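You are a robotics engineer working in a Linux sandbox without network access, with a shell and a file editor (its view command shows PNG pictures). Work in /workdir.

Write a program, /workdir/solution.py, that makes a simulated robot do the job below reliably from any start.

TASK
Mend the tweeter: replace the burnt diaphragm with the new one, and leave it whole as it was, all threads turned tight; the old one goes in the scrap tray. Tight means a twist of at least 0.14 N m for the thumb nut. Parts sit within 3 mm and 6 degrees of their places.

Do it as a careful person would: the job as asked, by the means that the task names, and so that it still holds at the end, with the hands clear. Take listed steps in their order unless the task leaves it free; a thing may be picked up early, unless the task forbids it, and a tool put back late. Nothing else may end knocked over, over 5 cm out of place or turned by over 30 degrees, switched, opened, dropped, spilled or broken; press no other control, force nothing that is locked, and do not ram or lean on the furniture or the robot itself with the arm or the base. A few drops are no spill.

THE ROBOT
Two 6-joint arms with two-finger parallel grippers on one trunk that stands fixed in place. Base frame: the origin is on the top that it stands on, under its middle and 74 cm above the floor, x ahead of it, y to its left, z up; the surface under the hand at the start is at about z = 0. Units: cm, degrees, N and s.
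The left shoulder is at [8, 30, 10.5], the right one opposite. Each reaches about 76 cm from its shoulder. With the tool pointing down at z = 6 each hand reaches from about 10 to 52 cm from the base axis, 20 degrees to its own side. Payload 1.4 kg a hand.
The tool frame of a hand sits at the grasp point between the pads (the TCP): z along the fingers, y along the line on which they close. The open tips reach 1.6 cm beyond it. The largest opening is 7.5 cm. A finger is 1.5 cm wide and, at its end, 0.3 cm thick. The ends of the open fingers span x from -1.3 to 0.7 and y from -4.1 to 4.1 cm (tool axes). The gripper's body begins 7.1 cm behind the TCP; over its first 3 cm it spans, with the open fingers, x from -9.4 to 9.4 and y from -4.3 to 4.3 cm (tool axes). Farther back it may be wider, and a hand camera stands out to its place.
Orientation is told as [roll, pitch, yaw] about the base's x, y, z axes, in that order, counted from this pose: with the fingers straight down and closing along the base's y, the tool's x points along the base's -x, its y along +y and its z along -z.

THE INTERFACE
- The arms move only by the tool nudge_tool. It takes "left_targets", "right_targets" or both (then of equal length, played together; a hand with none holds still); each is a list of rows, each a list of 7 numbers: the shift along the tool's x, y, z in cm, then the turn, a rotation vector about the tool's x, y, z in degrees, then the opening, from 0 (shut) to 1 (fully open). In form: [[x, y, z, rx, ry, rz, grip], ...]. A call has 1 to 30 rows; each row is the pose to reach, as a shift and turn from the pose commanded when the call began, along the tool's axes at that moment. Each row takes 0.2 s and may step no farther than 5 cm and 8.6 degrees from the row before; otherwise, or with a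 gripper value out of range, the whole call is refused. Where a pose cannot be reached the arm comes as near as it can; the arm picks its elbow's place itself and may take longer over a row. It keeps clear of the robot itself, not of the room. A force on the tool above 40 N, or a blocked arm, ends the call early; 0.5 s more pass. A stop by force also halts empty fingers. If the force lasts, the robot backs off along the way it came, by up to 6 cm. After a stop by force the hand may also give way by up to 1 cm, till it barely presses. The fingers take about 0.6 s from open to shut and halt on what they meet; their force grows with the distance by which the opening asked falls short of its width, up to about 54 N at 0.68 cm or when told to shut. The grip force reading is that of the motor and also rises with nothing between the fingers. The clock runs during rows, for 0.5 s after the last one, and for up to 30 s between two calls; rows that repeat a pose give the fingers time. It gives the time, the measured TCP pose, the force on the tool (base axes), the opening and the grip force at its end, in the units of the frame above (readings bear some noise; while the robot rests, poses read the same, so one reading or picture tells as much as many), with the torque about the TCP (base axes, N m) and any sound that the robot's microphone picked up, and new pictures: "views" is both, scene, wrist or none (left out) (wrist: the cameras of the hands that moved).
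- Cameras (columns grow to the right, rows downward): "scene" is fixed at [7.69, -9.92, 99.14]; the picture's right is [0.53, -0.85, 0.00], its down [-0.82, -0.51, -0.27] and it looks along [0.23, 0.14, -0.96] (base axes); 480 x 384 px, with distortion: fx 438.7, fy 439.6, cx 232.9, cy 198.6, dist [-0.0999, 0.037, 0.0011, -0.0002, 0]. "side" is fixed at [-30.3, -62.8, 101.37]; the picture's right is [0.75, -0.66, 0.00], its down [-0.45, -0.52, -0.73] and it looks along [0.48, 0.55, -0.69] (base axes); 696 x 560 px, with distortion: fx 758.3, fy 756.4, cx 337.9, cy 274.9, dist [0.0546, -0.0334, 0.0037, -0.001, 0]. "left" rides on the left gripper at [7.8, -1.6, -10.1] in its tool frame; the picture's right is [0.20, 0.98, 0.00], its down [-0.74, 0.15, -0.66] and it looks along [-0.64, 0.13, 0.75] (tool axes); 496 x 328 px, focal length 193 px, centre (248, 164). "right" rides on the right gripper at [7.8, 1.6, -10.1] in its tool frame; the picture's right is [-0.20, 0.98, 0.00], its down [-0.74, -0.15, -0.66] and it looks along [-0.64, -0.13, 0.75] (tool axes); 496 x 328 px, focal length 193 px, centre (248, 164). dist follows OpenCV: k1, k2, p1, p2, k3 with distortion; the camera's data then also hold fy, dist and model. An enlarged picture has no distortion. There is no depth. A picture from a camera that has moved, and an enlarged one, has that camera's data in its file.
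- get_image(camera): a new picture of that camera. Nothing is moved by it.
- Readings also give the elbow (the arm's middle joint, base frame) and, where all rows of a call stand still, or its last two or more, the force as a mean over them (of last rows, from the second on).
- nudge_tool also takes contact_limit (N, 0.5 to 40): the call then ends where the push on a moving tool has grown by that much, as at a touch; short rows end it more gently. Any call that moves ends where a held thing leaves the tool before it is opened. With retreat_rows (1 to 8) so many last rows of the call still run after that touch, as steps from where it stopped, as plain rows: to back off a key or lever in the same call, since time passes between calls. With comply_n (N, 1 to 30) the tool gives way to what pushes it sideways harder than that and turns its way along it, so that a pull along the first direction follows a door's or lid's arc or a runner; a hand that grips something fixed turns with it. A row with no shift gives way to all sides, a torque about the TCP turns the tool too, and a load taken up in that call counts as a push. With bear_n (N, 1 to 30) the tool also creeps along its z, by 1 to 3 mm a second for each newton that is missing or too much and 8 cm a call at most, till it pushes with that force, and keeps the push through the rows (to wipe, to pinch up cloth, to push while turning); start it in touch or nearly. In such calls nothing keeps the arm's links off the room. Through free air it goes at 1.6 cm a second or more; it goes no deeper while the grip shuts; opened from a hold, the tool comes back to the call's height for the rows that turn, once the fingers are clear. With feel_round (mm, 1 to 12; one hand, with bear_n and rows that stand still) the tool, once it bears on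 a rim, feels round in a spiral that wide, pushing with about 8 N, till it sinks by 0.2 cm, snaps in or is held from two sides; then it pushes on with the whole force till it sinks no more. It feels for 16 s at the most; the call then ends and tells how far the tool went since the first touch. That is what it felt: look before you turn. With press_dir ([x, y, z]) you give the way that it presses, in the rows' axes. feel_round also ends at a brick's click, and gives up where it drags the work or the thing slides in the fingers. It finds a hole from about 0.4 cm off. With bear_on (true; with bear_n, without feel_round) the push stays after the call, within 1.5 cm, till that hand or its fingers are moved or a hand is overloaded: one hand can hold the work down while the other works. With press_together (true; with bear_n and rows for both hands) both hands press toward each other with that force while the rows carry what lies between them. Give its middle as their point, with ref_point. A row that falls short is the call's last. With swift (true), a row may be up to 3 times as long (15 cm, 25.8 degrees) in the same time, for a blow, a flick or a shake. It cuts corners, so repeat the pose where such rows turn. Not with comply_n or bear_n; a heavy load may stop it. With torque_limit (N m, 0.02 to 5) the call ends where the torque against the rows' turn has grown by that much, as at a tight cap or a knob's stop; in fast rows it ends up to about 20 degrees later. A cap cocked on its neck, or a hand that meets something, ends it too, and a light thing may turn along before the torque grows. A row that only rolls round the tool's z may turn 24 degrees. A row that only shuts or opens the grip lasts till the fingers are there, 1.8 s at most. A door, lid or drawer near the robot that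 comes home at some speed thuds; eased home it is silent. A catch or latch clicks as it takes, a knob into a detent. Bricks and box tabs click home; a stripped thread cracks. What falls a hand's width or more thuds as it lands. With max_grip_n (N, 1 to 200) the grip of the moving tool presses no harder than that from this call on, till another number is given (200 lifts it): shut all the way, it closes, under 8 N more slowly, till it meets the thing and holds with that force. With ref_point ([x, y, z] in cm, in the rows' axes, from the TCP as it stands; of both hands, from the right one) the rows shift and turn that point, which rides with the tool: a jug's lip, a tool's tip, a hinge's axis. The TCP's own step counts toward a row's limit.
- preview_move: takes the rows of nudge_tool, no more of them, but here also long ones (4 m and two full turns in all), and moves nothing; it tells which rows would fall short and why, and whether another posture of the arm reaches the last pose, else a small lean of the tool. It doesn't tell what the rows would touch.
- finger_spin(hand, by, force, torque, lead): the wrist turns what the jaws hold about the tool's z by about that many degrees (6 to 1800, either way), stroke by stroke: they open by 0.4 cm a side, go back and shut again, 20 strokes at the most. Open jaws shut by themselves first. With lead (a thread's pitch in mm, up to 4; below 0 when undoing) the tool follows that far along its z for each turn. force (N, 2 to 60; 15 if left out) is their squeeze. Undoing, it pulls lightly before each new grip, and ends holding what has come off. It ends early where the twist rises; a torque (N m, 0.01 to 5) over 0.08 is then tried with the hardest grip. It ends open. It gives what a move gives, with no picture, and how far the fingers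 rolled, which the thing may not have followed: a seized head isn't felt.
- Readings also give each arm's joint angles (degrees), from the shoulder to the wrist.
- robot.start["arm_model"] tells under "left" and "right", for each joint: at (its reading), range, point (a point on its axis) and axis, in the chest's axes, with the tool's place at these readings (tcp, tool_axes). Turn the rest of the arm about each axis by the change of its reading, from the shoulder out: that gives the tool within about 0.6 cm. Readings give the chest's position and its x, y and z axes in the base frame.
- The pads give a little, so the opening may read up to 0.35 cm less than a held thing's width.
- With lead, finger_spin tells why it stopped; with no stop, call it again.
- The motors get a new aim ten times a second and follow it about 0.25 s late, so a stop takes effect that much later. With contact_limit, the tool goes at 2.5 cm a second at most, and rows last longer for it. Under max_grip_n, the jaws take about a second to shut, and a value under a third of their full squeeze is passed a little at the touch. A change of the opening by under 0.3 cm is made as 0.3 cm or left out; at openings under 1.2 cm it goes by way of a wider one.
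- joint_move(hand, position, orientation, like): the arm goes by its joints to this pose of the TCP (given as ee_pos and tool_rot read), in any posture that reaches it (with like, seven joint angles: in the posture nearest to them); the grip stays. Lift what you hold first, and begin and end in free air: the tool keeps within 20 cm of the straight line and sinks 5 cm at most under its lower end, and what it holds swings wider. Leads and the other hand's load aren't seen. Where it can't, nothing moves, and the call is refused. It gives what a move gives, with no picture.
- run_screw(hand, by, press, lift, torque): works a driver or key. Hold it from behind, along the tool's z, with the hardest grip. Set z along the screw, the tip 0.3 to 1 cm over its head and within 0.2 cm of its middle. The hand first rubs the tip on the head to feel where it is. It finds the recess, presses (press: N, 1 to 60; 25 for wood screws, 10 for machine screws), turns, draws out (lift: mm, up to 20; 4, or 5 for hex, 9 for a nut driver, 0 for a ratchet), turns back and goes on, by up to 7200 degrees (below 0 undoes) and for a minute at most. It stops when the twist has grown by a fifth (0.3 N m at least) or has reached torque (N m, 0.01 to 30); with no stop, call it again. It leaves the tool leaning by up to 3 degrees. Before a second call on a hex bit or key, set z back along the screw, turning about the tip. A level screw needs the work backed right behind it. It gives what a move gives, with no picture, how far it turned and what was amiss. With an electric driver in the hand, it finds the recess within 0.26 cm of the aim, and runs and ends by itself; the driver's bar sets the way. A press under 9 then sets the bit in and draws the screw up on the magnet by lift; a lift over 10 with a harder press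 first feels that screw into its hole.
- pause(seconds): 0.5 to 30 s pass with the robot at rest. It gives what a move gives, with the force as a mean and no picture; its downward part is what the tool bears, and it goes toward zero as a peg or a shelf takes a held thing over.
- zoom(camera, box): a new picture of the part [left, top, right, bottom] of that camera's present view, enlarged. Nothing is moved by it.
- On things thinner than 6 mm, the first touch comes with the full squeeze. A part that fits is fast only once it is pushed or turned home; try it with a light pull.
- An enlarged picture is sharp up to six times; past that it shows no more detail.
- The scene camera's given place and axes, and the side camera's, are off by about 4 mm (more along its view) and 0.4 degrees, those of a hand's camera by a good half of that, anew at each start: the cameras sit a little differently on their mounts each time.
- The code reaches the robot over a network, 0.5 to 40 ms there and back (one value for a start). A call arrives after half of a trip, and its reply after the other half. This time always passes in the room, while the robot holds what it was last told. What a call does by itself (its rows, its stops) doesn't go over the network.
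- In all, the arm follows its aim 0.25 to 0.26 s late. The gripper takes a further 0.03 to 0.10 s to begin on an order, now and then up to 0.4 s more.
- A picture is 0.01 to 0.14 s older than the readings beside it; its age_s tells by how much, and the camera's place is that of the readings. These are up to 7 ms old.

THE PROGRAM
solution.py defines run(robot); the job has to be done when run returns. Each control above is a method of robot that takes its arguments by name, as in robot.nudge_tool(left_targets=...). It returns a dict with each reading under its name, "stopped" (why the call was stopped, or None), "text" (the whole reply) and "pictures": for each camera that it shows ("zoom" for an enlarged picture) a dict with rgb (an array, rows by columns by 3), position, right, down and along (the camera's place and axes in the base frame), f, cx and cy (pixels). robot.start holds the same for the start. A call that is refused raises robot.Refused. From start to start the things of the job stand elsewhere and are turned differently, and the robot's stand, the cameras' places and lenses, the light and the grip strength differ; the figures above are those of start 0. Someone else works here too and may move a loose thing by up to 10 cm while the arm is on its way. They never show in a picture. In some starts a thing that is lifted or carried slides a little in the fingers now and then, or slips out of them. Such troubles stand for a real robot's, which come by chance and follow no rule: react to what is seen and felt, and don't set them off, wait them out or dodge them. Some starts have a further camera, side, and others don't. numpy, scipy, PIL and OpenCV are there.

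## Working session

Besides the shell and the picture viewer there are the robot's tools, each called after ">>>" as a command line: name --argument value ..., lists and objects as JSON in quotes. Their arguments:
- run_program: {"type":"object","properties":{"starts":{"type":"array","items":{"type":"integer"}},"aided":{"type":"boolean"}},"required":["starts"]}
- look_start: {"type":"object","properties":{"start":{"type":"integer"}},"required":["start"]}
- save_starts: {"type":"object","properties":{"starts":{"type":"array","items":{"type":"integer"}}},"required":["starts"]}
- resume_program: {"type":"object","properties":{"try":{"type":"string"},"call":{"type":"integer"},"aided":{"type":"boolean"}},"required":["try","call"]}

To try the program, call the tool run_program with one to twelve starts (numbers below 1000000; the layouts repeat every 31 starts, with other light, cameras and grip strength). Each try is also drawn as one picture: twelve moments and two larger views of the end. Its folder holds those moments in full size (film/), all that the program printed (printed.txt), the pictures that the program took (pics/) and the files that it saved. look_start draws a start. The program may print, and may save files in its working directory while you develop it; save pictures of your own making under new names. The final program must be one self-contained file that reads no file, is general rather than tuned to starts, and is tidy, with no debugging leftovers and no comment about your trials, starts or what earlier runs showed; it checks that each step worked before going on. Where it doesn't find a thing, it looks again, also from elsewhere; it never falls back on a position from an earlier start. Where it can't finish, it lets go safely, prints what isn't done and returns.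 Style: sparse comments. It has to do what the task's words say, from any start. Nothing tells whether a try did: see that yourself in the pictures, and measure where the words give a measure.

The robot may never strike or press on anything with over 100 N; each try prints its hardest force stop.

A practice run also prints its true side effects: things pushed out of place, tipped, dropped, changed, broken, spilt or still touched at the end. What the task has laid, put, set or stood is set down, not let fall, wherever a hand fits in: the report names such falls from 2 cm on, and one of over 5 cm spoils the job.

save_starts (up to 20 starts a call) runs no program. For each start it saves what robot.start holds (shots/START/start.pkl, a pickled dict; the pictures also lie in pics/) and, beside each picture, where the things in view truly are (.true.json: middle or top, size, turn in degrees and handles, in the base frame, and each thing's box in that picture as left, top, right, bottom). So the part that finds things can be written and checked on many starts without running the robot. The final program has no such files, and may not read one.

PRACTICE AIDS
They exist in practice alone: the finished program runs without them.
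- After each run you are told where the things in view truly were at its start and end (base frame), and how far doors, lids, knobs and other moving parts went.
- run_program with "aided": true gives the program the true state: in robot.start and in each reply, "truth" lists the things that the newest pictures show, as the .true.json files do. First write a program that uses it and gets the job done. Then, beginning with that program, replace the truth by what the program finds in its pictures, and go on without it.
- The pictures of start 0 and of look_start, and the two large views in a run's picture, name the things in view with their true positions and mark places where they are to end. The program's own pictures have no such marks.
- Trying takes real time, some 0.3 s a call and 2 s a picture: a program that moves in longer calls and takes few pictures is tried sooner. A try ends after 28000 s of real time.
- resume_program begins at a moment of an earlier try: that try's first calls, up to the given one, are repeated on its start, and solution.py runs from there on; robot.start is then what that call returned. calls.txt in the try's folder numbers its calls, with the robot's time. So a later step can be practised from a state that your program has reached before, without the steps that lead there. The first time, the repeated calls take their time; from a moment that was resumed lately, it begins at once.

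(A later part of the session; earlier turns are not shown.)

```bash
cd /workdir; ./sh.sh 038_240 "R plan" 150 | grep -v "travel\|R bare\|R exam\|contact_limit.: 18" | sed -n 1,36p; ls runs/038_start240/*.jpg | xargs -n1 basename | tr '\n' ' ' | sed 's/.jpg//g' | cut -c1-330
```

```text
[288 515s] R plan new diaphragm left 40 67.50
[289 521s] . l p [24.51 8.25 10.74] [ -1.9 -7.2 -47.3] F [-0.5, -0.1, 0.8] gap 6.91 0.10 
[290 526s] . l p [25.1 7.19 7.29] [ 2.2 -37.4 18.6] F [0.4, 1.1, -0.5] gap 6.91 0.00 
[295 529s] R took new diaphragm [-0.01 -0.1 0.01 0.04 0.14 0.02]
[296 531s] . l {'max_grip_n': 20} p [25.17 7.11 2.84] [ 2.6 -37.9 18.4] F [-0.3, 0.2, 0.6] gap 5.58 16.80 
[297 532s] . l p [25.15 7.08 4.25] [ 2.7 -37.9 18.4] F [-0.2, 0.3, -1.5] gap 5.58 16.70 
[298 532s] R inhand new diaphragm 0.79 [ 0.07 0.04 -0.02 -0.27 0.18 -0. ] s078_held
[298 532s] R tip left 20 [3.82 6.5 9.8 ] [4.1 6.98 5.91]
[299 536s] . l p [40.08 14.34 11.82] [ 2.3 -18. 60. ] F [1.7, -0.8, 1.1] gap 5.56 16.20 
[300 536s] R sight left 0.78 [ 0.11 -0.11 0.02 -0.02 -0.11 0.05] s079_tw
[302 538s] . l {'max_grip_n': 8} p [40.01 14.43 9.66] [ 2.5 -17.6 60. ] F [0.8, 0.3, -0.4] gap 5.61 7.60 
[303 542s] . l {'contact_limit': 15} p [39.9 13.85 5.97] [ 2.4 -18.3 60. ] F [0.6, 1.7, 1.0] gap 5.58 6.10 
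[307 543s] . l {'max_grip_n': 20} p [39.92 13.9 5.88] [ 2.3 -18.6 60. ] F [1.4, 1.9, 2.5] gap 5.54 18.40 
[309 544s] R inhand new diaphragm 0.16 [-0.11 -0.04 -0.15 -1.07 -0.01 1.18] s083_held
[310 544s] R inhand new diaphragm 0.37 [ 1.04 1.13 -0.18 23.67 -12.03 -3.64] s084_held
[310 544s] R spot new diaphragm [ 8.28 14.53 3.7 ] 65.00 5.79 5
[311 549s] . l p [45.43 22.24 10. ] [ 3. 32.9 81.9] F [-2.0, 0.1, -0.6] gap 5.54 19.00 
[313 549s] R inhand new diaphragm 0.99 [ 0.01 -0.06 -0.04 11.15 -2.21 -0.02] s086_held
[316 554s] . l {'bear_n': 3} p [45.39 22.34 5.02] [ 3.5 45. 83.4] F [-1.5, -0.5, 3.3] gap 5.54 19.30 
[316 554s] R down new diaphragm [-0.1 -0.21 -0.46 -0.93 -0.02 0.39]
[317 556s] . l {'bear_n': 4} p [45.38 22.29 4.98] [ 3.6 45.5 83.8] F [0.0, 1.6, 4.9] gap 5.54 20.10 
[317 556s] R down new diaphragm [-0.12 -0.27 -0.5 -1.43 0.1 0.7 ]
[318 557s] . l p [45.4 22.35 4.46] [ 3.7 44.9 83.6] F [-1.5, 0.4, 0.2] gap 6.93 0.10 
[319 558s] . l p [45.46 22.36 6.65] [ 3.6 44.7 83.4] F [1.0, 0.0, -1.3] gap 6.93 0.10 
[321 566s] . l p [43.78 23.36 10.72] [ -3.7 -9.8 -64.4] F [-0.5, 0.1, -0.8] gap 6.93 0.00 
[322 566s] . l p [43.79 23.36 10.72] [ -3.7 -9.8 -64.4] F [-0.4, 0.1, -1.4] gap 6.93 0.00 
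[323 566s] R find new diaphragm 1.00 [46.61 24.21 2.65] 3.49 s087_find
[325 568s] R plan new diaphragm left 10 60.00
[326 571s] . l p [43.79 23.36 10.74] [ -3.7 -9.8 -64.4] F [-1.6, 0.4, 0.0] gap 6.93 0.00 
[327 575s] . l p [45.26 23.79 8.36] [ 4.8 -7.1 51.7] F [-2.3, 0.9, -1.0] gap 6.93 0.10 
[333 578s] R took new diaphragm [-0. -0.01 0.03 -0.24 0.01 0.07]
[334 580s] . l {'max_grip_n': 20} p [45.14 23.79 3.53] [ 1. -6.4 52.8] F [-0.1, -0.3, -0.2] gap 5.55 16.50 
[335 582s] . l p [45.13 23.8 4.87] [ 1.2 -6.3 52.8] F [-0.6, 0.6, -1.0] gap 5.55 16.90 
[336 582s] R inhand new diaphragm 1.00 [ 0.11 -0.05 0.01 1.55 1.61 -0. ] s092_held
[337 586s] . l p [36.06 8.05 13.1 ] [-2.5 -6.2 3.9] F [-1.9, 0.9, -1.5] gap 5.55 16.60 
[338 586s] R sight left 0.75 [ 0.01 0.03 0.01 0.12 -0.04 0.07] s093_tw
s069_survey s070_survey s071_survey s072_survey s073_find s074_ex s075_ex s076_ex s077_ex s078_held s079_tw s080_tipscene s081_tipside s082_tip s083_held s084_held s085_bare s086_held s087_find s088_ex s089_ex s090_ex s091_ex s092_held s093_tw s094_held s095_tw s096_held s097_tw s098_held s099_tw s100_held s101_tw s102_held s103
```

```bash
cd /workdir; python pk.py 4 330 038_240:81,82,83,86; echo STEPS=4 > exp/n.py; ./blob.sh runs/030_start153/cp_s_435.pkl; ./mk.sh exp/blob.py exp/short.py exp/n.py
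```

```text
(no output)
```

View /workdir/v/a.jpg

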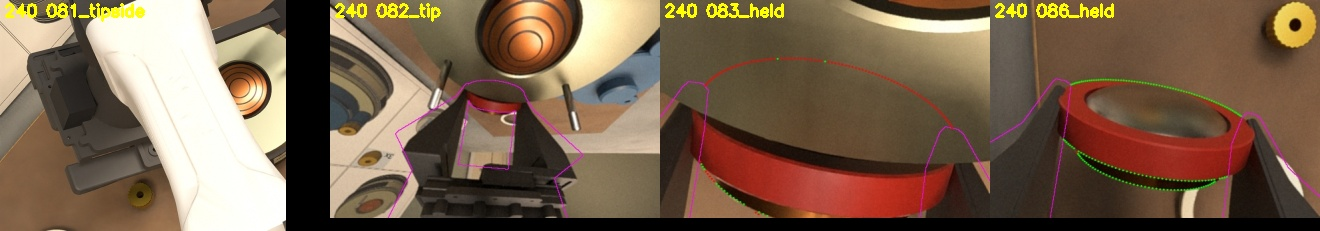

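>>> resume_program --try "030_start153" --call 435

```text
start 153: the program ran to its end; ended at 787 s after 34 calls; force stops 0; side effects: none; picture: runs/039_start153/film.png
truly, at the start (base frame, cm): new diaphragm middle [44.9, 6.9, 2.1], turned 38.0 degrees; back cover middle [37.0, -7.5, 8.5], turned -90.0 degrees; thumb nut middle [33.9, -11.5, 9.6], turned -90.0 degrees; thumb nut middle [40.8, -7.5, 9.6], turned -90.0 degrees; thumb nut middle [33.9, -3.5, 9.6], turned -90.0 degrees; scrap tray top [40.2, -29.0, 1.5], turned -93.0 degrees; scrap tray middle [40.2, -29.0, 2.4], turned -93.0 degrees; tweeter magnet middle [36.2, -7.5, 5.6], turned -90.0 degrees; brown job board middle [35.7, -7.5, 1.0], turned -90.0 degrees; tweeter leaflet middle [62.7, -10.5, 13.3], turned -90.0 degrees
truly, at the end (base frame, cm): new diaphragm middle [28.6, 8.0, 2.1], turned 166.0 degrees; back cover middle [28.0, -16.7, 2.9], turned -95.0 degrees; thumb nut middle [28.0, -3.9, 2.0], turned -44.0 degrees; thumb nut middle [43.8, -12.5, 1.8], turned -69.0 degrees; thumb nut middle [25.1, 12.1, 1.8], turned 4.0 degrees; burnt diaphragm middle [41.0, -29.0, 2.5], turned -12.0 degrees; scrap tray top [40.2, -29.0, 1.5], turned -93.0 degrees; scrap tray middle [40.2, -29.0, 2.4], turned -93.0 degrees
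there is no room to turn the new diaphragm over
Not done: the new diaphragm is not in place; the back cover is not in place; the thumb nut 1 is not tight; the thumb nut 2 is not tight; the thumb nut 3 is not tight
```

```bash
cd /workdir; cat > t.py <<'E'
from ed import *
sub('h_job', "self.tip_over(self.take(part, self.home(part)))", "self.tip_over(self.take(part))")
sub('g_hands', '''                merit -= lean / 4 if part is self.cover and upturned(part.pose) else 0
''', '''                if upturned(part.pose):
                    merit += 20 * (part is self.new and arm is self.main) - (part is self.cover) * lean / 4
''')
sub('g_hands', "STANDOFF = 4.5\nTIPPING = 65\n", "STANDOFF = 4.5\n")
cut('g_hands', '''        arc = [[5.6, 0, PLATE_Z]''', '''    def tip_over''', '''        arc = [[5.6, 0, PLATE_Z] + turn([0, angle, 0]) @ [2.35, 0, 0.45] for angle in range(0, 73, 8)]
        way = [arc[0] + [0, 0, 1.5], *arc, arc[-1] + [1.5, 0, 0]]
        for lean, heading, side in product((25, 20, 30, 15), (60, 45, 75, 30, 90), (1, -1)):
            frame = self.tweeter @ upright([0, 0, 0], side * heading)
            path = [frame @ pose(point, downward(0, lean)) @ pose(-middle) for point in way]
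            if laden(path[0]) > 0.3 and all(empty(G) > 0.3 and arm.slack(G) > 3 for G in path[::-1]):
                yield lean, path

''')
sub('g_hands', '''        arm.settle(path[-1], 0.5, 2)
        part.held = pose(middle, turn([0, lean + TIPPING, 0])) @ pose((0, 0, -0.45))
''', '''        part.held = pose(middle, turn([0, lean + 62, 0])) @ pose((0, 0, -0.45))
        arm.settle(path[-1], 0.5, 2)
        arm.rise(4, 1.3)
''')
E
python t.py; ./mk.sh; python t2.py | cut -c1-110; ./mk.sh exp/blob.py exp/short.py exp/n.py; grep -n "def tippings" -A32 src/g_hands.py
```

```text
(<__main__.Arm object at 0x7fc8b6d04b90>, 40, np.float64(41.45353697510582))
(36.2, -7.5) left []
(36.2, -7.5) right [(20, 60), (20, -60), (20, 30), (20, -30), (20, 90), (15, 60), (15, -60), (15, 45)]
(31.2, -7.5) left [(20, 30)]
(31.2, -7.5) right [(20, 60), (20, -60), (20, 30), (20, -30), (20, 90), (15, 60), (15, -60), (15, 45)]
(31.2, 2.5) left [(20, 60), (20, -60), (20, 30), (20, -30), (20, -90), (15, 60), (15, -60), (15, 45)]
(31.2, 2.5) right [(20, 60), (20, -60), (20, 30), (20, -30), (20, 90), (15, -60), (15, -45), (15, -30)]
(36.2, 2.5) left [(20, 60), (20, -60), (20, 30), (20, -30), (20, -90), (15, 60), (15, -60), (15, 45)]
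(36.2, 2.5) right [(20, -30)]
(31.2, 12.5) left [(20, 60), (20, -60), (20, 30), (20, -30), (20, -90), (15, 60), (15, -60), (15, 45)]
(31.2, 12.5) right []
(36.2, 12.5) left [(20, 60), (20, -60), (20, 30), (20, -30), (20, -90), (15, 60), (15, -60), (15, 45)]
(36.2, 12.5) right []
275:    def tippings(self, arm, middle):
276-        """Each lean and way of the hand that take the held diaphragm's middle round the tweeter's edge."""
277-        empty, laden = self.room(arm.gap), self.room(arm.gap, arm.load)
278-        arc = [[5.6, 0, PLATE_Z] + turn([0, angle, 0]) @ [2.35, 0, 0.45] for angle in range(0, 73, 8)]
279-        way = [arc[0] + [0, 0, 1.5], *arc, arc[-1] + [1.5, 0, 0]]
280-        for lean, heading, side in product((25, 20, 30, 15), (60, 45, 75, 30, 90), (1, -1)):
281-            frame = self.tweeter @ upright([0, 0, 0], side * heading)
282-            path = [frame @ pose(point, downward(0, lean)) @ pose(-middle) for point in way]
283-            if laden(path[0]) > 0.3 and all(empty(G) > 0.3 and arm.slack(G) > 3 for G in path[::-1]):
284-                yield lean, path
285-
286-    def tip_over(self, arm):
287-        """Turn the held diaphragm between the fingers by resting its rim on the tweeter's edge."""
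288-        part = arm.load
289-        middle = apply(part.held, [0, 0, 0.45])
290-        lean, path = next(self.tippings(arm, middle), [None] * 2)
291-        part.misses += 1
292-        if path is None:
293-            raise Trouble(f'there is no room to turn the {part.name} over')
294-        log('R tip', arm.side, lean, path[0][:3, 3] - self.tweeter[:3, 3], path[-1][:3, 3] - self.tweeter[:3, 3])  #DEV
295-        self.hover(arm, path[0], 2)
296-        self.register(arm)
297-        arm.settle(path[0], 0.1, 1.0)
298-        arm.fingers(0, max_grip_n=8)
299-        arm.follow([*path[:-1], path[-2], path[-2]], contact_limit=15)
300-        side_shot(self.rig, arm.pose[:3, 3], 9, 'tip'); snap(arm.look(), 'tip')  #DEV
301-        arm.fingers(0, max_grip_n=part.force)
302-        part.held = pose(middle, turn([0, lean + 62, 0])) @ pose((0, 0, -0.45))
303-        arm.settle(path[-1], 0.5, 2)
304-        arm.rise(4, 1.3)
305-        self.in_hand(arm)
306-
307-    def height(self, arm, T):
```

>>> resume_program --try "030_start153" --call 435

```text
start 153: the program ran to its end; ended at 822 s after 52 calls; force stops 0; side effects: none; picture: runs/040_start153/film.png
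truly, at the start (base frame, cm): new diaphragm middle [44.9, 6.9, 2.1], turned 38.0 degrees; back cover middle [37.0, -7.5, 8.5], turned -90.0 degrees; thumb nut middle [33.9, -11.5, 9.6], turned -90.0 degrees; thumb nut middle [40.8, -7.5, 9.6], turned -90.0 degrees; thumb nut middle [33.9, -3.5, 9.6], turned -90.0 degrees; scrap tray top [40.2, -29.0, 1.5], turned -93.0 degrees; scrap tray middle [40.2, -29.0, 2.4], turned -93.0 degrees; tweeter magnet middle [36.2, -7.5, 5.6], turned -90.0 degrees; brown job board middle [35.7, -7.5, 1.0], turned -90.0 degrees; tweeter leaflet middle [62.7, -10.5, 13.3], turned -90.0 degrees
truly, at the end (base frame, cm): new diaphragm middle [31.0, 4.6, 2.1], turned -98.0 degrees; back cover middle [28.0, -16.7, 2.9], turned -95.0 degrees; thumb nut middle [28.0, -3.9, 2.0], turned -44.0 degrees; thumb nut middle [43.8, -12.5, 1.8], turned -69.0 degrees; thumb nut middle [25.1, 12.1, 1.8], turned 4.0 degrees; burnt diaphragm middle [41.0, -29.0, 2.5], turned -12.0 degrees; scrap tray top [40.2, -29.0, 1.5], turned -93.0 degrees; scrap tray middle [40.2, -29.0, 2.4], turned -93.0 degrees
the hand is blocked
Not done: the new diaphragm is not in place; the back cover is not in place; the thumb nut 1 is not tight; the thumb nut 2 is not tight; the thumb nut 3 is not tight
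```

```bash
cd /workdir; ./sh.sh 040_153 "R plan" 150 | grep -v "travel\|R bare" | sed -n 1,52p; ls runs/040_start153/*.jpg | xargs -n1 basename | tr '\n' ' ' | sed 's/.jpg//g' | cut -c1-330
```

```text
[441 740s] R plan new diaphragm right 40 -15.00
[442 748s] . l p [22.32 58.11 15.53] [ -1. -16.1 63.2] F [-0.7, -0.2, -0.5] gap 6.91 0.10 
[443 750s] . r p [ 22.67 -56.97 14.84] [ 0.4 -13.4 -61.7] F [-0.3, -0.8, 0.4] gap 6.84 0.10 
[444 756s] . r p [36.42 1.6 11.78] [ -0.2 -36.1 31.8] F [-2.1, -3.6, -1.7] gap 6.84 0.10 
[445 758s] . r p [31.31 7.06 7.25] [ 0.5 -38.2 39.6] F [-0.2, 0.5, 0.9] gap 6.84 0.00 
[446 758s] R exam new diaphragm 0.94 [ 0.21 -0. 0.16 -0.33 -0.39 0.01] s132_ex
[447 760s] . r {'contact_limit': 18} p [31.59 7.03 4.37] [ 0.8 -38.7 39.6] F [-0.5, -0.7, 1.4] gap 6.84 0.00 
[448 760s] R exam new diaphragm 0.96 [-0.02 -0.01 -0. 0.17 -0.1 -0.01] s133_ex
[449 761s] . r {'contact_limit': 18} p [31.39 7.38 3.01] [ 0.7 -38.6 39.8] F [0.4, 1.9, 2.1] gap 6.84 0.00 
[450 762s] . r {'contact_limit': 18} p [31.51 7.29 2.87] [ 0.7 -38.6 39.6] F [0.7, -0.5, 1.0] gap 6.84 0.20 
[451 763s] . r {'contact_limit': 18} p [31.5 7.28 2.89] [ 0.7 -38.6 39.6] F [0.3, -0.6, -0.1] gap 6.84 0.10 
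[452 763s] R exam new diaphragm 0.94 [-0.08 0.02 0.05 0.12 -0.13 0.03] s134_ex
[452 763s] R took new diaphragm [ 0.08 0.03 -0.11 0.15 0.02 0.06]
[453 764s] . r {'max_grip_n': 20} p [31.54 7.29 2.97] [ 0.5 -38.5 39.5] F [1.7, 2.2, -0.3] gap 5.57 16.20 
[454 766s] . r p [31.56 7.26 4.44] [ 0.3 -38.5 39.6] F [-0.9, -0.5, -2.3] gap 5.57 16.80 
[455 766s] R inhand new diaphragm 0.88 [ 0.09 0.01 0.06 -0.4 -0.33 0. ] s135_held
[455 766s] R tip right 20 [3.82 6.61 9.74] [3.97 6.88 5.7 ]
[456 769s] . r p [40.05 -1.14 11.58] [ 0.7 -18.8 58.3] F [1.7, 2.4, 0.9] gap 5.57 15.90 
[457 769s] R sight right 0.85 [ 0.04 -0.1 -0.11 -0.14 0.02 -0.04] s136_tw
[458 771s] . r {'contact_limit': 18} p [40.03 -1.19 9.64] [ 1.4 -18.3 58. ] F [-3.9, -2.9, -1.2] gap 5.57 15.90 
[459 772s] . r {'contact_limit': 18} p [40.21 -1.24 9.79] [ 0.8 -18.8 58.1] F [1.5, 1.5, 0.2] gap 5.57 15.90 
[460 773s] . r {'contact_limit': 18} p [40.19 -1.21 9.74] [ 0.9 -18.8 58.2] F [1.6, 2.2, 0.4] gap 5.57 15.90 
[461 774s] . r {'max_grip_n': 8} p [40.19 -1.23 9.74] [ 0.9 -18.8 58.2] F [-0.6, 0.7, -0.2] gap 5.59 7.50 
[462 777s] . r {'contact_limit': 15} p [40.15 -1.64 5.77] [ 0.8 -20.3 58.1] F [3.5, 3.2, 1.1] gap 5.57 6.50 
[466 778s] . r {'max_grip_n': 20} p [40.14 -1.66 5.73] [ 1. -20.3 58.1] F [2.9, 3.1, 1.9] gap 5.52 18.90 
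[467 779s] . r {'contact_limit': 18} p [39.94 -1.42 5.47] [ 0.9 -17.5 58.2] F [-3.5, -3.9, -0.6] gap 5.52 19.30 
[468 780s] . r p [40.09 -1.59 5.63] [ 0.8 -20.5 58.4] F [5.5, 5.5, 1.0] gap 5.52 18.90 
[468 780s] R TROUBLE the hand is blocked
[469 781s] . r p [39.66 -2.03 7.04] [ 1.2 -18.9 58.2] F [0.3, 0.1, -1.4] gap 5.52 19.50 
[470 782s] R spot new diaphragm [-3.8 10.95 3.76] 68.00 6.30 10
[471 787s] . r p [32.81 2.77 9.82] [ 0.5 30.6 140.5] F [-0.3, -2.5, -1.5] gap 5.52 19.40 
[473 787s] R inhand new diaphragm 1.00 [-0.02 0.02 -0.08 4.87 6.03 -0.17] s141_held
[474 789s] . r {'contact_limit': 18} p [32.51 2.99 5.79] [ 1. 38. 141.3] F [-1.6, -2.2, 0.2] gap 5.52 19.40 
[475 790s] . r {'contact_limit': 18} p [32.7 3.12 5.89] [ 0.6 38.3 141. ] F [-1.1, -3.0, -0.7] gap 5.52 18.90 
[476 792s] . r {'bear_n': 3} p [32.81 3.06 5.08] [ 0.5 39.6 141.4] F [-1.0, 3.7, 3.5] gap 5.52 18.80 
[476 792s] R down new diaphragm [ 0.15 -0.04 0.07 -0.8 -1.02 0.21]
[477 794s] . r {'bear_n': 4} p [32.84 3.03 5.06] [ 0.4 40.1 141.6] F [-2.5, 3.5, 4.1] gap 5.52 19.30 
[477 794s] R down new diaphragm [ 0.19 -0.07 0.05 -1.05 -1.47 0.46]
[478 796s] . r p [32.81 3.01 5.07] [ 0.4 40.1 141.7] F [-1.0, -1.8, 0.3] gap 6.93 0.10 
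[479 796s] . r p [32.8 3.09 6.84] [ 0.6 38.8 141.1] F [-0.6, 0.5, -1.1] gap 6.93 0.10 
[481 804s] . r p [ 40.64 -38.71 13.92] [-17.3 3.6 23.2] F [-0.3, 0.1, -0.9] gap 6.93 0.10 
[482 809s] . r p [ 22.56 -56.98 14.9 ] [ 0.3 -13.3 -61.4] F [1.6, -1.2, 0.7] gap 6.93 0.00 
[483 815s] . l p [32.36 4.6 10.91] [ 0.4 -10.9 -97.4] F [-0.4, 1.3, -0.6] gap 6.91 0.10 
[484 815s] R find new diaphragm 1.00 [30.73 4.67 2.5 ] 0.60 s142_find
[485 815s] R exam new diaphragm 1.00 [0.01 0.02 0.03 0.4 0. 0.08] s143_ex
[487 822s] . l p [22.51 58.03 14.94] [ -1.2 -15.9 62.5] F [2.0, 1.0, 0.3] gap 6.91 0.00 
s130_find s131_ex s132_ex s133_ex s134_ex s135_held s136_tw s137_tipscene s138_tipside s139_tip s140_bare s141_held s142_find s143_ex 
```

```bash
cd /workdir; python pk.py 3 420 040_153:137,138,139
```

```text
(no output)
```

View /workdir/v/a.jpg

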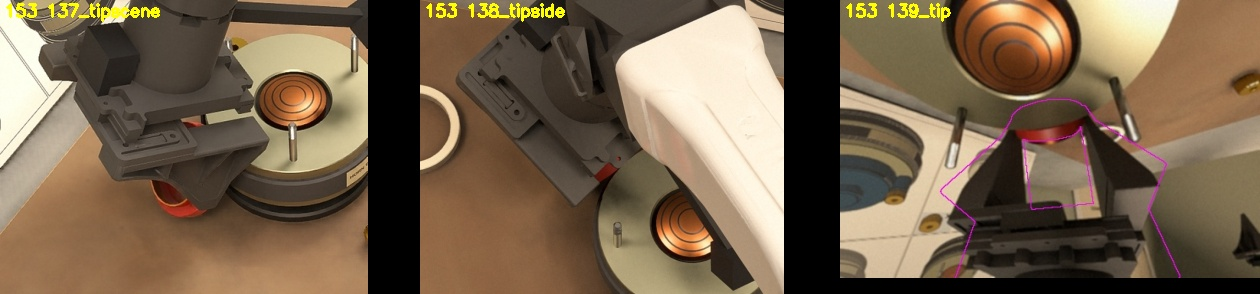

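```bash
cd /workdir; cat > t.py <<'E'
from ed import *
sub('g_hands', '''        way = [arc[0] + [0, 0, 1.5], *arc, arc[-1] + [1.5, 0, 0]]
        for lean, heading, side in product((25, 20, 30, 15), (60, 45, 75, 30, 90), (1, -1)):''', '''        for lean, heading, side in product((20, 15), (60, 45, 75, 30, 90), (1, -1)):''')
sub('g_hands', "for point in way]", "for point in [arc[0] + [0, 0, 1.5], *arc]]")
sub('g_hands', "arm.follow([*path[:-1], path[-2], path[-2]], contact_limit=15)", "arm.follow([*path, path[-1]], contact_limit=15)")
sub('g_hands', '''lean + 62, 0])) @ pose((0, 0, -0.45))
        arm.settle(path[-1], 0.5, 2)
        arm.rise(4, 1.3)
''', '''lean + 60, 0])) @ pose((0, 0, -0.45))
        arm.rise(5, 1.0)
''')
E
python t.py; ./mk.sh exp/blob.py exp/short.py exp/n.py
```

```text
(no output)
```

>>> resume_program --try "030_start153" --call 435

```text
start 153: the program ran to its end; ended at 897 s after 91 calls; force stops 0; side effects: none; picture: runs/041_start153/film.png
truly, at the start (base frame, cm): new diaphragm middle [44.9, 6.9, 2.1], turned 38.0 degrees; back cover middle [37.0, -7.5, 8.5], turned -90.0 degrees; thumb nut middle [33.9, -11.5, 9.6], turned -90.0 degrees; thumb nut middle [40.8, -7.5, 9.6], turned -90.0 degrees; thumb nut middle [33.9, -3.5, 9.6], turned -90.0 degrees; scrap tray top [40.2, -29.0, 1.5], turned -93.0 degrees; scrap tray middle [40.2, -29.0, 2.4], turned -93.0 degrees; tweeter magnet middle [36.2, -7.5, 5.6], turned -90.0 degrees; brown job board middle [35.7, -7.5, 1.0], turned -90.0 degrees; tweeter leaflet middle [62.7, -10.5, 13.3], turned -90.0 degrees
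truly, at the end (base frame, cm): new diaphragm middle [30.0, -28.2, 2.1], turned -119.0 degrees; back cover middle [28.0, -16.7, 2.9], turned -95.0 degrees; thumb nut middle [28.0, -3.9, 2.0], turned -44.0 degrees; thumb nut middle [43.8, -12.5, 1.8], turned -69.0 degrees; thumb nut middle [25.1, 12.1, 1.8], turned 4.0 degrees; burnt diaphragm middle [41.2, -28.9, 2.5], turned -12.0 degrees; scrap tray top [40.4, -28.9, 1.5], turned -93.0 degrees; scrap tray middle [40.4, -28.9, 2.4], turned -93.0 degrees
the new diaphragm slipped out of the fingers
no bare place is seen for the new diaphragm
there is no room to put the new diaphragm down
Not done: the new diaphragm is not in place; the back cover is not in place; the thumb nut 1 is not tight; the thumb nut 2 is not tight; the thumb nut 3 is not tight
```

```bash
cd /workdir; ./sh.sh 041_153 "R tip" 150 | grep -v "travel\|contact_limit.: 18" | sed -n 1,75p | cut -c1-135
```

```text
[459 768s] R tip right 20 [3.74 6.48 9.91] [3.15 5.45 5.87]
[460 771s] . r p [39.34 -0.09 11.12] [ -0.7 -20.4 56.5] F [-2.3, -2.2, -1.9] gap 3.19 0.10 stopped in row 9 (right hand): the held thin
[461 773s] R TROUBLE the new diaphragm slipped out of the fingers
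[462 774s] . r p [39.36 -0.09 11.15] [ -0.7 -20.4 56.5] F [-0.1, 0.2, 0.5] gap 2.24 0.00 
[463 775s] . r p [39.37 -0.11 13.67] [ -0.7 -20.6 56.5] F [-3.2, -2.6, -1.9] gap 2.24 0.10 
[465 782s] . r p [ 22.49 -57.06 15.08] [ 0.3 -13.7 -61.5] F [-1.3, 1.6, -2.1] gap 2.24 0.10 
[466 783s] . r p [ 22.43 -57.1 15.13] [ 0.2 -13.7 -61.6] F [-0.4, 1.3, -1.1] gap 2.24 0.00 
[471 789s] . l p [37.86 3.62 10.91] [ 0.2 -11. -92.7] F [-0.6, -0.5, -0.5] gap 6.91 0.00 
[472 789s] R find new diaphragm 1.00 [38.02 2.08 2.37] 0.43 s141_find
[473 789s] R exam new diaphragm 1.00 [ 0. 0.02 0.03 0.61 -0.09 -0.02] s142_ex
[473 789s] R flipped 179.55
[474 790s] R plan new diaphragm right -10 82.50
[475 799s] . l p [22.9 58.2 15.28] [ -1.4 -16. 62.5] F [-1.3, -1.4, -0.4] gap 6.91 0.00 
[476 800s] . r p [ 22.44 -57.11 15.14] [ 0.2 -13.8 -61.7] F [0.0, -1.3, 1.1] gap 6.89 0.00 
[477 807s] . r p [ 45.58 -30.19 14.86] [-10.5 -2.2 47.4] F [-2.6, -0.6, -1.0] gap 6.89 0.00 
[478 813s] . r p [38.57 1.63 7.75] [ -1.8 9.8 125.5] F [-1.8, -2.7, -0.9] gap 6.89 0.00 
[479 813s] R exam new diaphragm 0.88 [ 0.17 -0.08 0.14 -3.01 -1.45 -0.13] s143_ex
[481 814s] R exam new diaphragm 0.96 [-0.04 -0.1 0.12 2.2 0.83 -0.12] s144_ex
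[483 815s] R exam new diaphragm 0.94 [-0.09 0.14 0.01 0.26 0.78 0. ] s145_ex
[483 815s] R took new diaphragm [ 0.01 -0.13 0.04 -0.27 0.14 0.23]
[484 817s] . r {'max_grip_n': 20} p [38.46 1.44 3.66] [ 1.2 10.4 126. ] F [-1.0, -2.8, -0.2] gap 5.65 16.60 
[485 818s] . r p [38.37 1.58 5.09] [ 1.2 10.4 126.1] F [-2.4, -4.0, -1.7] gap 5.65 15.90 
[486 818s] R inhand new diaphragm 0.89 [ 0.06 -0.15 0.17 -0.96 -1.66 0.04] s146_held
[486 818s] R tip right 15 [3.82 6.62 9.72] [3.22 5.58 5.68]
[487 822s] . r p [40.14 -1.39 11.69] [ 0.5 -13.3 58.3] F [2.9, 2.1, 1.0] gap 5.65 16.10 
[488 822s] R sight right 0.85 [ 0.01 -0.07 -0.08 -0.05 0.07 -0.12] s147_tw
[492 826s] . r {'max_grip_n': 8} p [40.15 -1.15 9.83] [ 0.7 -13.9 58.4] F [-4.0, -3.9, -2.9] gap 5.70 7.40 
[493 829s] . r {'contact_limit': 15} p [40.27 -1. 5.98] [ 0.3 -17.8 58.6] F [3.2, 5.5, 0.8] gap 5.70 7.00 
[497 830s] . r {'max_grip_n': 20} p [40.25 -1. 5.96] [ 0.5 -17.7 58.7] F [-1.0, 1.3, -0.1] gap 5.63 19.70 
[498 832s] . r p [39.31 -1.95 10.87] [ 1. -14.3 58.3] F [0.7, 0.8, -0.3] gap 5.61 16.90 
[499 832s] R inhand new diaphragm 0.15 [-0.13 -0.05 -0.06 -3.22 1.31 0.87] s151_held
[500 832s] R inhand new diaphragm 0.52 [ 0.29 1.09 -0.55 -11.22 29.21 -14.77] s152_held
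[500 832s] R spot new diaphragm [-7.55 10.95 3.87] 75.00 4.36 33
[501 839s] . r p [29.27 2.89 9.47] [ 0.9 30.6 144.7] F [0.7, 1.4, 0.3] gap 5.59 15.60 
[502 839s] R bare 40 40 421 s153_bare
[502 839s] R spot new diaphragm [-7.55 12.2 3.87] 75.00 4.36 33
[503 843s] . r p [29.23 4.19 9.53] [ 0.2 30.4 145.8] F [-0.2, -3.8, -0.9] gap 5.59 16.30 
[504 843s] R bare 43 48 421 s154_bare
[504 843s] R spot new diaphragm [-12.55 8.45 3.87] 75.00 4.48 34
[505 847s] . r p [24.25 0.58 9.8 ] [ 1. 30.9 142.4] F [-0.3, 1.9, -0.2] gap 5.59 16.40 
[506 847s] R bare 45 48 421 s155_bare
[506 847s] R spot new diaphragm [ -8.8 -19.05 3.87] 75.00 6.36 36
[507 857s] . r p [ 26.24 -21.98 10.83] [ 1.8 17.5 -10.9] F [2.6, 1.3, 0.1] gap 5.54 20.50 
[508 861s] . r p [ 27.58 -26.7 9.64] [ -2.7 30.2 -83.2] F [-0.6, 0.2, 1.1] gap 5.54 20.50 
[509 861s] R bare 76 76 421 s156_bare
[509 861s] R spot new diaphragm [-10.05 -27.8 3.87] 75.00 6.85 0
[510 863s] . r p [ 26.69 -34.89 9.75] [ -2.3 31.3 -77.5] F [0.8, 1.2, 0.0] gap 5.54 20.80 
[511 863s] R bare 39 39 421 s157_bare
[511 863s] R TROUBLE no bare place is seen for the new diaphragm
[512 864s] . r p [ 26.61 -34.94 11.17] [ -2.5 31.5 -77.6] F [0.2, -0.1, -0.6] gap 5.54 20.30 
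[513 865s] R spot new diaphragm [-11.3 -29.05 3.87] 75.00 6.85 0
[514 866s] . r p [ 25.41 -36.34 9.85] [ -2. 30.9 -81.5] F [0.7, -1.8, -0.6] gap 5.54 20.80 
[515 866s] R bare 61 61 421 s158_bare
[515 866s] R spot new diaphragm [ -6.3 -29.05 3.87] 75.00 6.45 0
[516 868s] . r p [ 30.09 -36.33 9.62] [ -2. 30.7 -77.5] F [-1.0, 0.3, -0.9] gap 5.54 20.30 
[517 868s] R bare 49 52 421 s159_bare
[517 868s] R spot new diaphragm [ -7.55 -20.3 3.87] 75.00 6.18 1
[518 871s] . r p [ 29.03 -27.78 9.66] [ -3. 30.4 -87. ] F [1.0, -1.4, 0.1] gap 5.54 19.60 
[519 871s] R bare 56 56 421 s160_bare
[519 871s] R spot new diaphragm [ -6.3 -21.55 3.87] 75.00 5.21 16
[520 874s] . r p [ 30.17 -28.8 9.55] [ -2.5 30.2 -90.3] F [-0.4, 1.1, -0.4] gap 5.54 20.80 
[521 874s] R bare 42 46 421 s161_bare
[521 874s] R TROUBLE there is no room to put the new diaphragm down
[522 884s] . r {'bear_n': 3} p [ 30. -28.66 3.5 ] [ -2.5 30.8 -90.7] F [-1.8, -0.3, 1.2] gap 5.54 20.60 
[523 891s] . r {'bear_n': 3} p [ 30.02 -28.53 3.46] [ -2.5 31.4 -90.8] F [-0.1, -1.3, 3.8] gap 5.54 20.20 
[524 892s] . r p [ 29.86 -28.48 3.46] [ -2.8 31.4 -90.9] F [0.2, -1.7, 5.2] gap 6.84 0.00 
[525 893s] . r p [ 29.9 -28.55 5.77] [ -2.2 30.7 -90.5] F [-0.3, -0.2, -2.4] gap 6.84 0.10 
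[526 897s] . r p [ 22.88 -57.13 14.93] [ 0.2 -13.4 -61.6] F [-1.1, 1.7, -0.4] gap 6.84 0.00 
```

```bash
cd /workdir; ./sh.sh 041_153 "R plan" 150 | grep -v "travel\|contact_limit.: 18" | sed -n 1,16p | cut -c1-135; python pk.py 3 400 041_153:135,136,146,150,152,153
```

```text
[441 740s] R plan new diaphragm right 40 -15.00
[442 748s] . l p [22.47 58.2 15.4 ] [ -1.2 -16.1 63. ] F [-0.6, -0.3, -0.4] gap 6.91 0.10 
[443 749s] . r p [ 22.67 -56.97 14.84] [ 0.4 -13.4 -61.7] F [-0.3, -0.8, 0.4] gap 6.84 0.10 
[444 756s] . r p [36.44 1.56 11.86] [ 0.1 -36.2 31.6] F [-4.2, -2.5, -1.6] gap 6.84 0.00 
[445 758s] . r p [31.25 7.04 7.21] [ 0.5 -38.1 39.6] F [0.4, 0.2, 1.3] gap 6.84 0.00 
[446 758s] R exam new diaphragm 0.96 [ 0.21 0.01 0.17 -0.42 -0.33 0.01] s132_ex
[448 760s] R exam new diaphragm 0.96 [ 0.01 -0. -0. 0.23 -0.23 -0. ] s133_ex
[453 763s] R exam new diaphragm 0.94 [-0.24 0.1 0.08 0.08 -0.09 0.04] s134_ex
[456 764s] R exam new diaphragm 0.93 [ 0.02 0.03 -0.08 0.03 0.05 0.01] s135_ex
[456 764s] R took new diaphragm [-0.02 -0.07 0.1 -0.19 0.18 0.12]
[457 766s] . r {'max_grip_n': 20} p [31.25 7.28 3.03] [ 0.6 -38.3 39.9] F [0.8, 1.7, -0.4] gap 5.57 16.10 
[458 768s] . r p [31.13 7.2 4.33] [ 0.9 -38.3 39.5] F [-0.1, 0.5, -3.7] gap 5.57 16.20 
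[459 768s] R inhand new diaphragm 0.89 [ 0.03 0.02 0.06 -0.63 -0.47 -0. ] s136_held
[459 768s] R tip right 20 [3.74 6.48 9.91] [3.15 5.45 5.87]
[460 771s] . r p [39.34 -0.09 11.12] [ -0.7 -20.4 56.5] F [-2.3, -2.2, -1.9] gap 3.19 0.10 stopped in row 9 (right hand): the held thin
[461 773s] R TROUBLE the new diaphragm slipped out of the fingers
```

View /workdir/v/a.jpg

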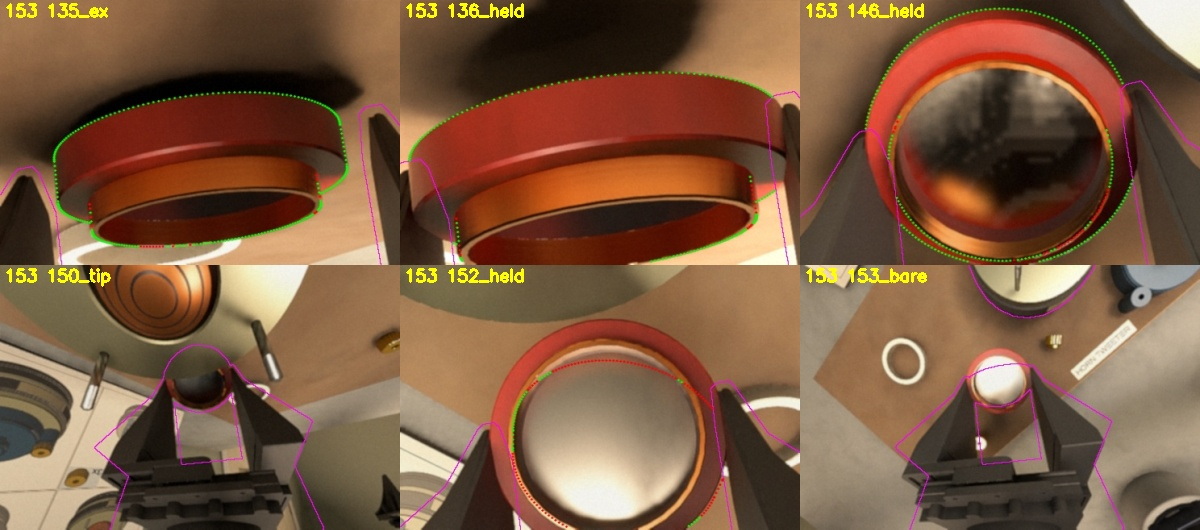

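```bash
cd /workdir; cat > t.py <<'E'
from ed import *
cut('e_parts', '''    def leans(self):''', '''    def poised(''', '''    def leans(self):
        """Leans of the hand with which it may be taken where it lies."""
        if not toppled(self.pose):
            return LEANS
        return [lean for lean in LOW_LEANS if lean >= self.least_lean or not upturned(self.pose)]

''')
sub('e_parts', "    ears: frames in which it is taken when it lies upside down.", "    least_lean, ears: the hand's least lean on it, and the frames in which it is taken, when it lies upside down.")
sub('e_parts', "patch, tilts, spins=(0,), ears=()):", "patch, tilts, least_lean, spins=(0,), ears=()):")
sub('e_parts', "        self.patch, self.tilts, self.spins, self.ears = patch, tilts, spins, ears\n", "        self.patch, self.tilts, self.spins = patch, tilts, spins\n        self.least_lean, self.ears = least_lean, ears\n")
sub('e_parts', "tilts=(58, 90, 180))", "tilts=(58, 90, 180), least_lean=-10)")
sub('e_parts', "tilts=(22, 55))", "tilts=(22, 55), least_lean=20)")
sub('e_parts', "tilts=(22, 75), spins=(0, 40, -40), ears=ears)", "tilts=(22, 75), least_lean=-30,\n                spins=(0, 40, -40), ears=ears)")
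sub('dev', "('flip','ears','tilts')", "('flip','ears','tilts','least_lean')")
sub('f_bench', '''                part.held = inv(arm.pose) @ seen
                return''', '''                part.held = inv(arm.pose) @ seen
                return True
        return False''')
sub('g_hands', '''        part.held = pose(middle, turn([0, lean + 60, 0])) @ pose((0, 0, -0.45))
        arm.rise(5, 1.0)
        self.in_hand(arm)
''', '''        arm.rise(5, 1.0)
        for angle in (60, 30, 0, -30, -60, 60):
            part.held = pose(middle, turn([0, lean + angle, 0])) @ pose((0, 0, -0.45))
            if self.in_hand(arm):
                break
''')
E
python t.py; ./mk.sh exp/blob.py exp/short.py exp/n.py
```

```text
(no output)
```

>>> resume_program --try "030_start153" --call 435

```text
start 153: the program ran to its end; ended at 867 s after 92 calls; force stops 0; side effects: none; picture: runs/042_start153/film.png
truly, at the start (base frame, cm): new diaphragm middle [44.9, 6.9, 2.1], turned 38.0 degrees; back cover middle [37.0, -7.5, 8.5], turned -90.0 degrees; thumb nut middle [33.9, -11.5, 9.6], turned -90.0 degrees; thumb nut middle [40.8, -7.5, 9.6], turned -90.0 degrees; thumb nut middle [33.9, -3.5, 9.6], turned -90.0 degrees; scrap tray top [40.2, -29.0, 1.5], turned -93.0 degrees; scrap tray middle [40.2, -29.0, 2.4], turned -93.0 degrees; tweeter magnet middle [36.2, -7.5, 5.6], turned -90.0 degrees; brown job board middle [35.7, -7.5, 1.0], turned -90.0 degrees; tweeter leaflet middle [62.7, -10.5, 13.3], turned -90.0 degrees
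truly, at the end (base frame, cm): new diaphragm middle [36.1, -7.5, 7.1], turned -49.0 degrees; back cover middle [28.0, -16.7, 2.9], turned -95.0 degrees; thumb nut middle [28.0, -3.9, 2.0], turned -44.0 degrees; thumb nut middle [43.8, -12.5, 1.8], turned -69.0 degrees; thumb nut middle [25.1, 12.1, 1.8], turned 4.0 degrees; burnt diaphragm middle [41.0, -29.0, 2.5], turned -12.0 degrees; scrap tray top [40.2, -29.0, 1.5], turned -93.0 degrees; scrap tray middle [40.2, -29.0, 2.4], turned -93.0 degrees
Not done: the back cover is not in place; the thumb nut 1 is not tight; the thumb nut 2 is not tight; the thumb nut 3 is not tight
```

```bash
cd /workdir; ./sh.sh 042_153 "R plan" 150 | grep -E "R (plan|tip|inhand|spot|find|flipped|TROUBLE|sits)" | head -12; echo STEPS=6 > exp/n.py; ./blob.sh runs/037_start250/cp_s_89.pkl; ./mk.sh exp/blob.py exp/short.py exp/n.py
```

```text
[441 740s] R plan new diaphragm right 40 -15.00
[456 766s] R inhand new diaphragm 0.92 [-0.02 -0.09 0.01 0.06 0.09 0.01] s135_held
[456 766s] R tip right 20 [3.91 6.75 9.94] [3.31 5.71 5.89]
[468 779s] R inhand new diaphragm 1.00 [-0.02 -0.04 -0.09 1.96 -1.01 -0.19] s140_held
[468 779s] R spot new diaphragm [-3.8 10.95 3.83] 72.10 6.20 10
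[471 784s] R inhand new diaphragm 0.99 [ 0. -0. 0. 0.03 0.06 0.06] s142_held
[481 811s] R find new diaphragm 1.00 [30.42 4.96 2.46] 0.86 s143_find
[483 813s] R plan new diaphragm right 10 15.00
[499 839s] R inhand new diaphragm 1.00 [ 0.14 -0. 0.04 -0.21 -0.42 0. ] s148_held
[502 843s] R inhand new diaphragm 1.00 [ 0.01 -0. 0. -0.14 0.01 -0. ] s150_held
[505 845s] R inhand new diaphragm 0.99 [ 0. -0.02 0.01 0.15 0.01 0. ] s152_held
[511 849s] R inhand new diaphragm 1.00 [-0. -0. 0. -0.12 0.01 -0. ] s154_held
```

>>> resume_program --try "037_start250" --call 89

```text
start 250: the program ran to its end; ended at 288 s after 84 calls; force stops 0; side effects: none; picture: runs/043_start250/film.png
truly, at the start (base frame, cm): new diaphragm middle [27.7, 14.0, 2.1], turned 91.0 degrees; back cover middle [32.0, -2.5, 8.5], turned -90.0 degrees; thumb nut middle [28.9, -6.5, 9.6], turned -90.0 degrees; thumb nut middle [35.8, -2.5, 9.6], turned -90.0 degrees; thumb nut middle [28.9, 1.5, 9.6], turned -90.0 degrees; scrap tray top [35.2, -24.0, 1.5], turned -93.0 degrees; scrap tray middle [35.2, -24.0, 2.4], turned -93.0 degrees; tweeter magnet middle [31.2, -2.5, 5.6], turned -90.0 degrees; tweeter leaflet middle [56.9, -4.2, 13.3], turned -90.0 degrees; brown job board middle [30.7, -2.5, 1.0], turned -90.0 degrees
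truly, at the end (base frame, cm): new diaphragm middle [27.7, 14.0, 2.1], turned 91.0 degrees; back cover middle [32.0, -2.5, 8.5], turned -90.0 degrees; thumb nut middle [23.0, -23.4, 1.8], turned -8.0 degrees; thumb nut middle [35.8, -2.5, 9.6], turned -90.0 degrees; thumb nut middle [28.9, 1.5, 9.6], turned -90.0 degrees; scrap tray top [35.2, -24.0, 1.5], turned -93.0 degrees; scrap tray middle [35.2, -24.0, 2.4], turned -93.0 degrees; valve carton middle [16.2, -95.8, 1.2], turned -10.0 degrees
the thumb nut 3 slipped out of the fingers
Not done: the burnt diaphragm is not in the scrap tray; the new diaphragm is not in place; the thumb nut 1 is not tight; the thumb nut 2 is not tight; the thumb nut 3 is not tight
```

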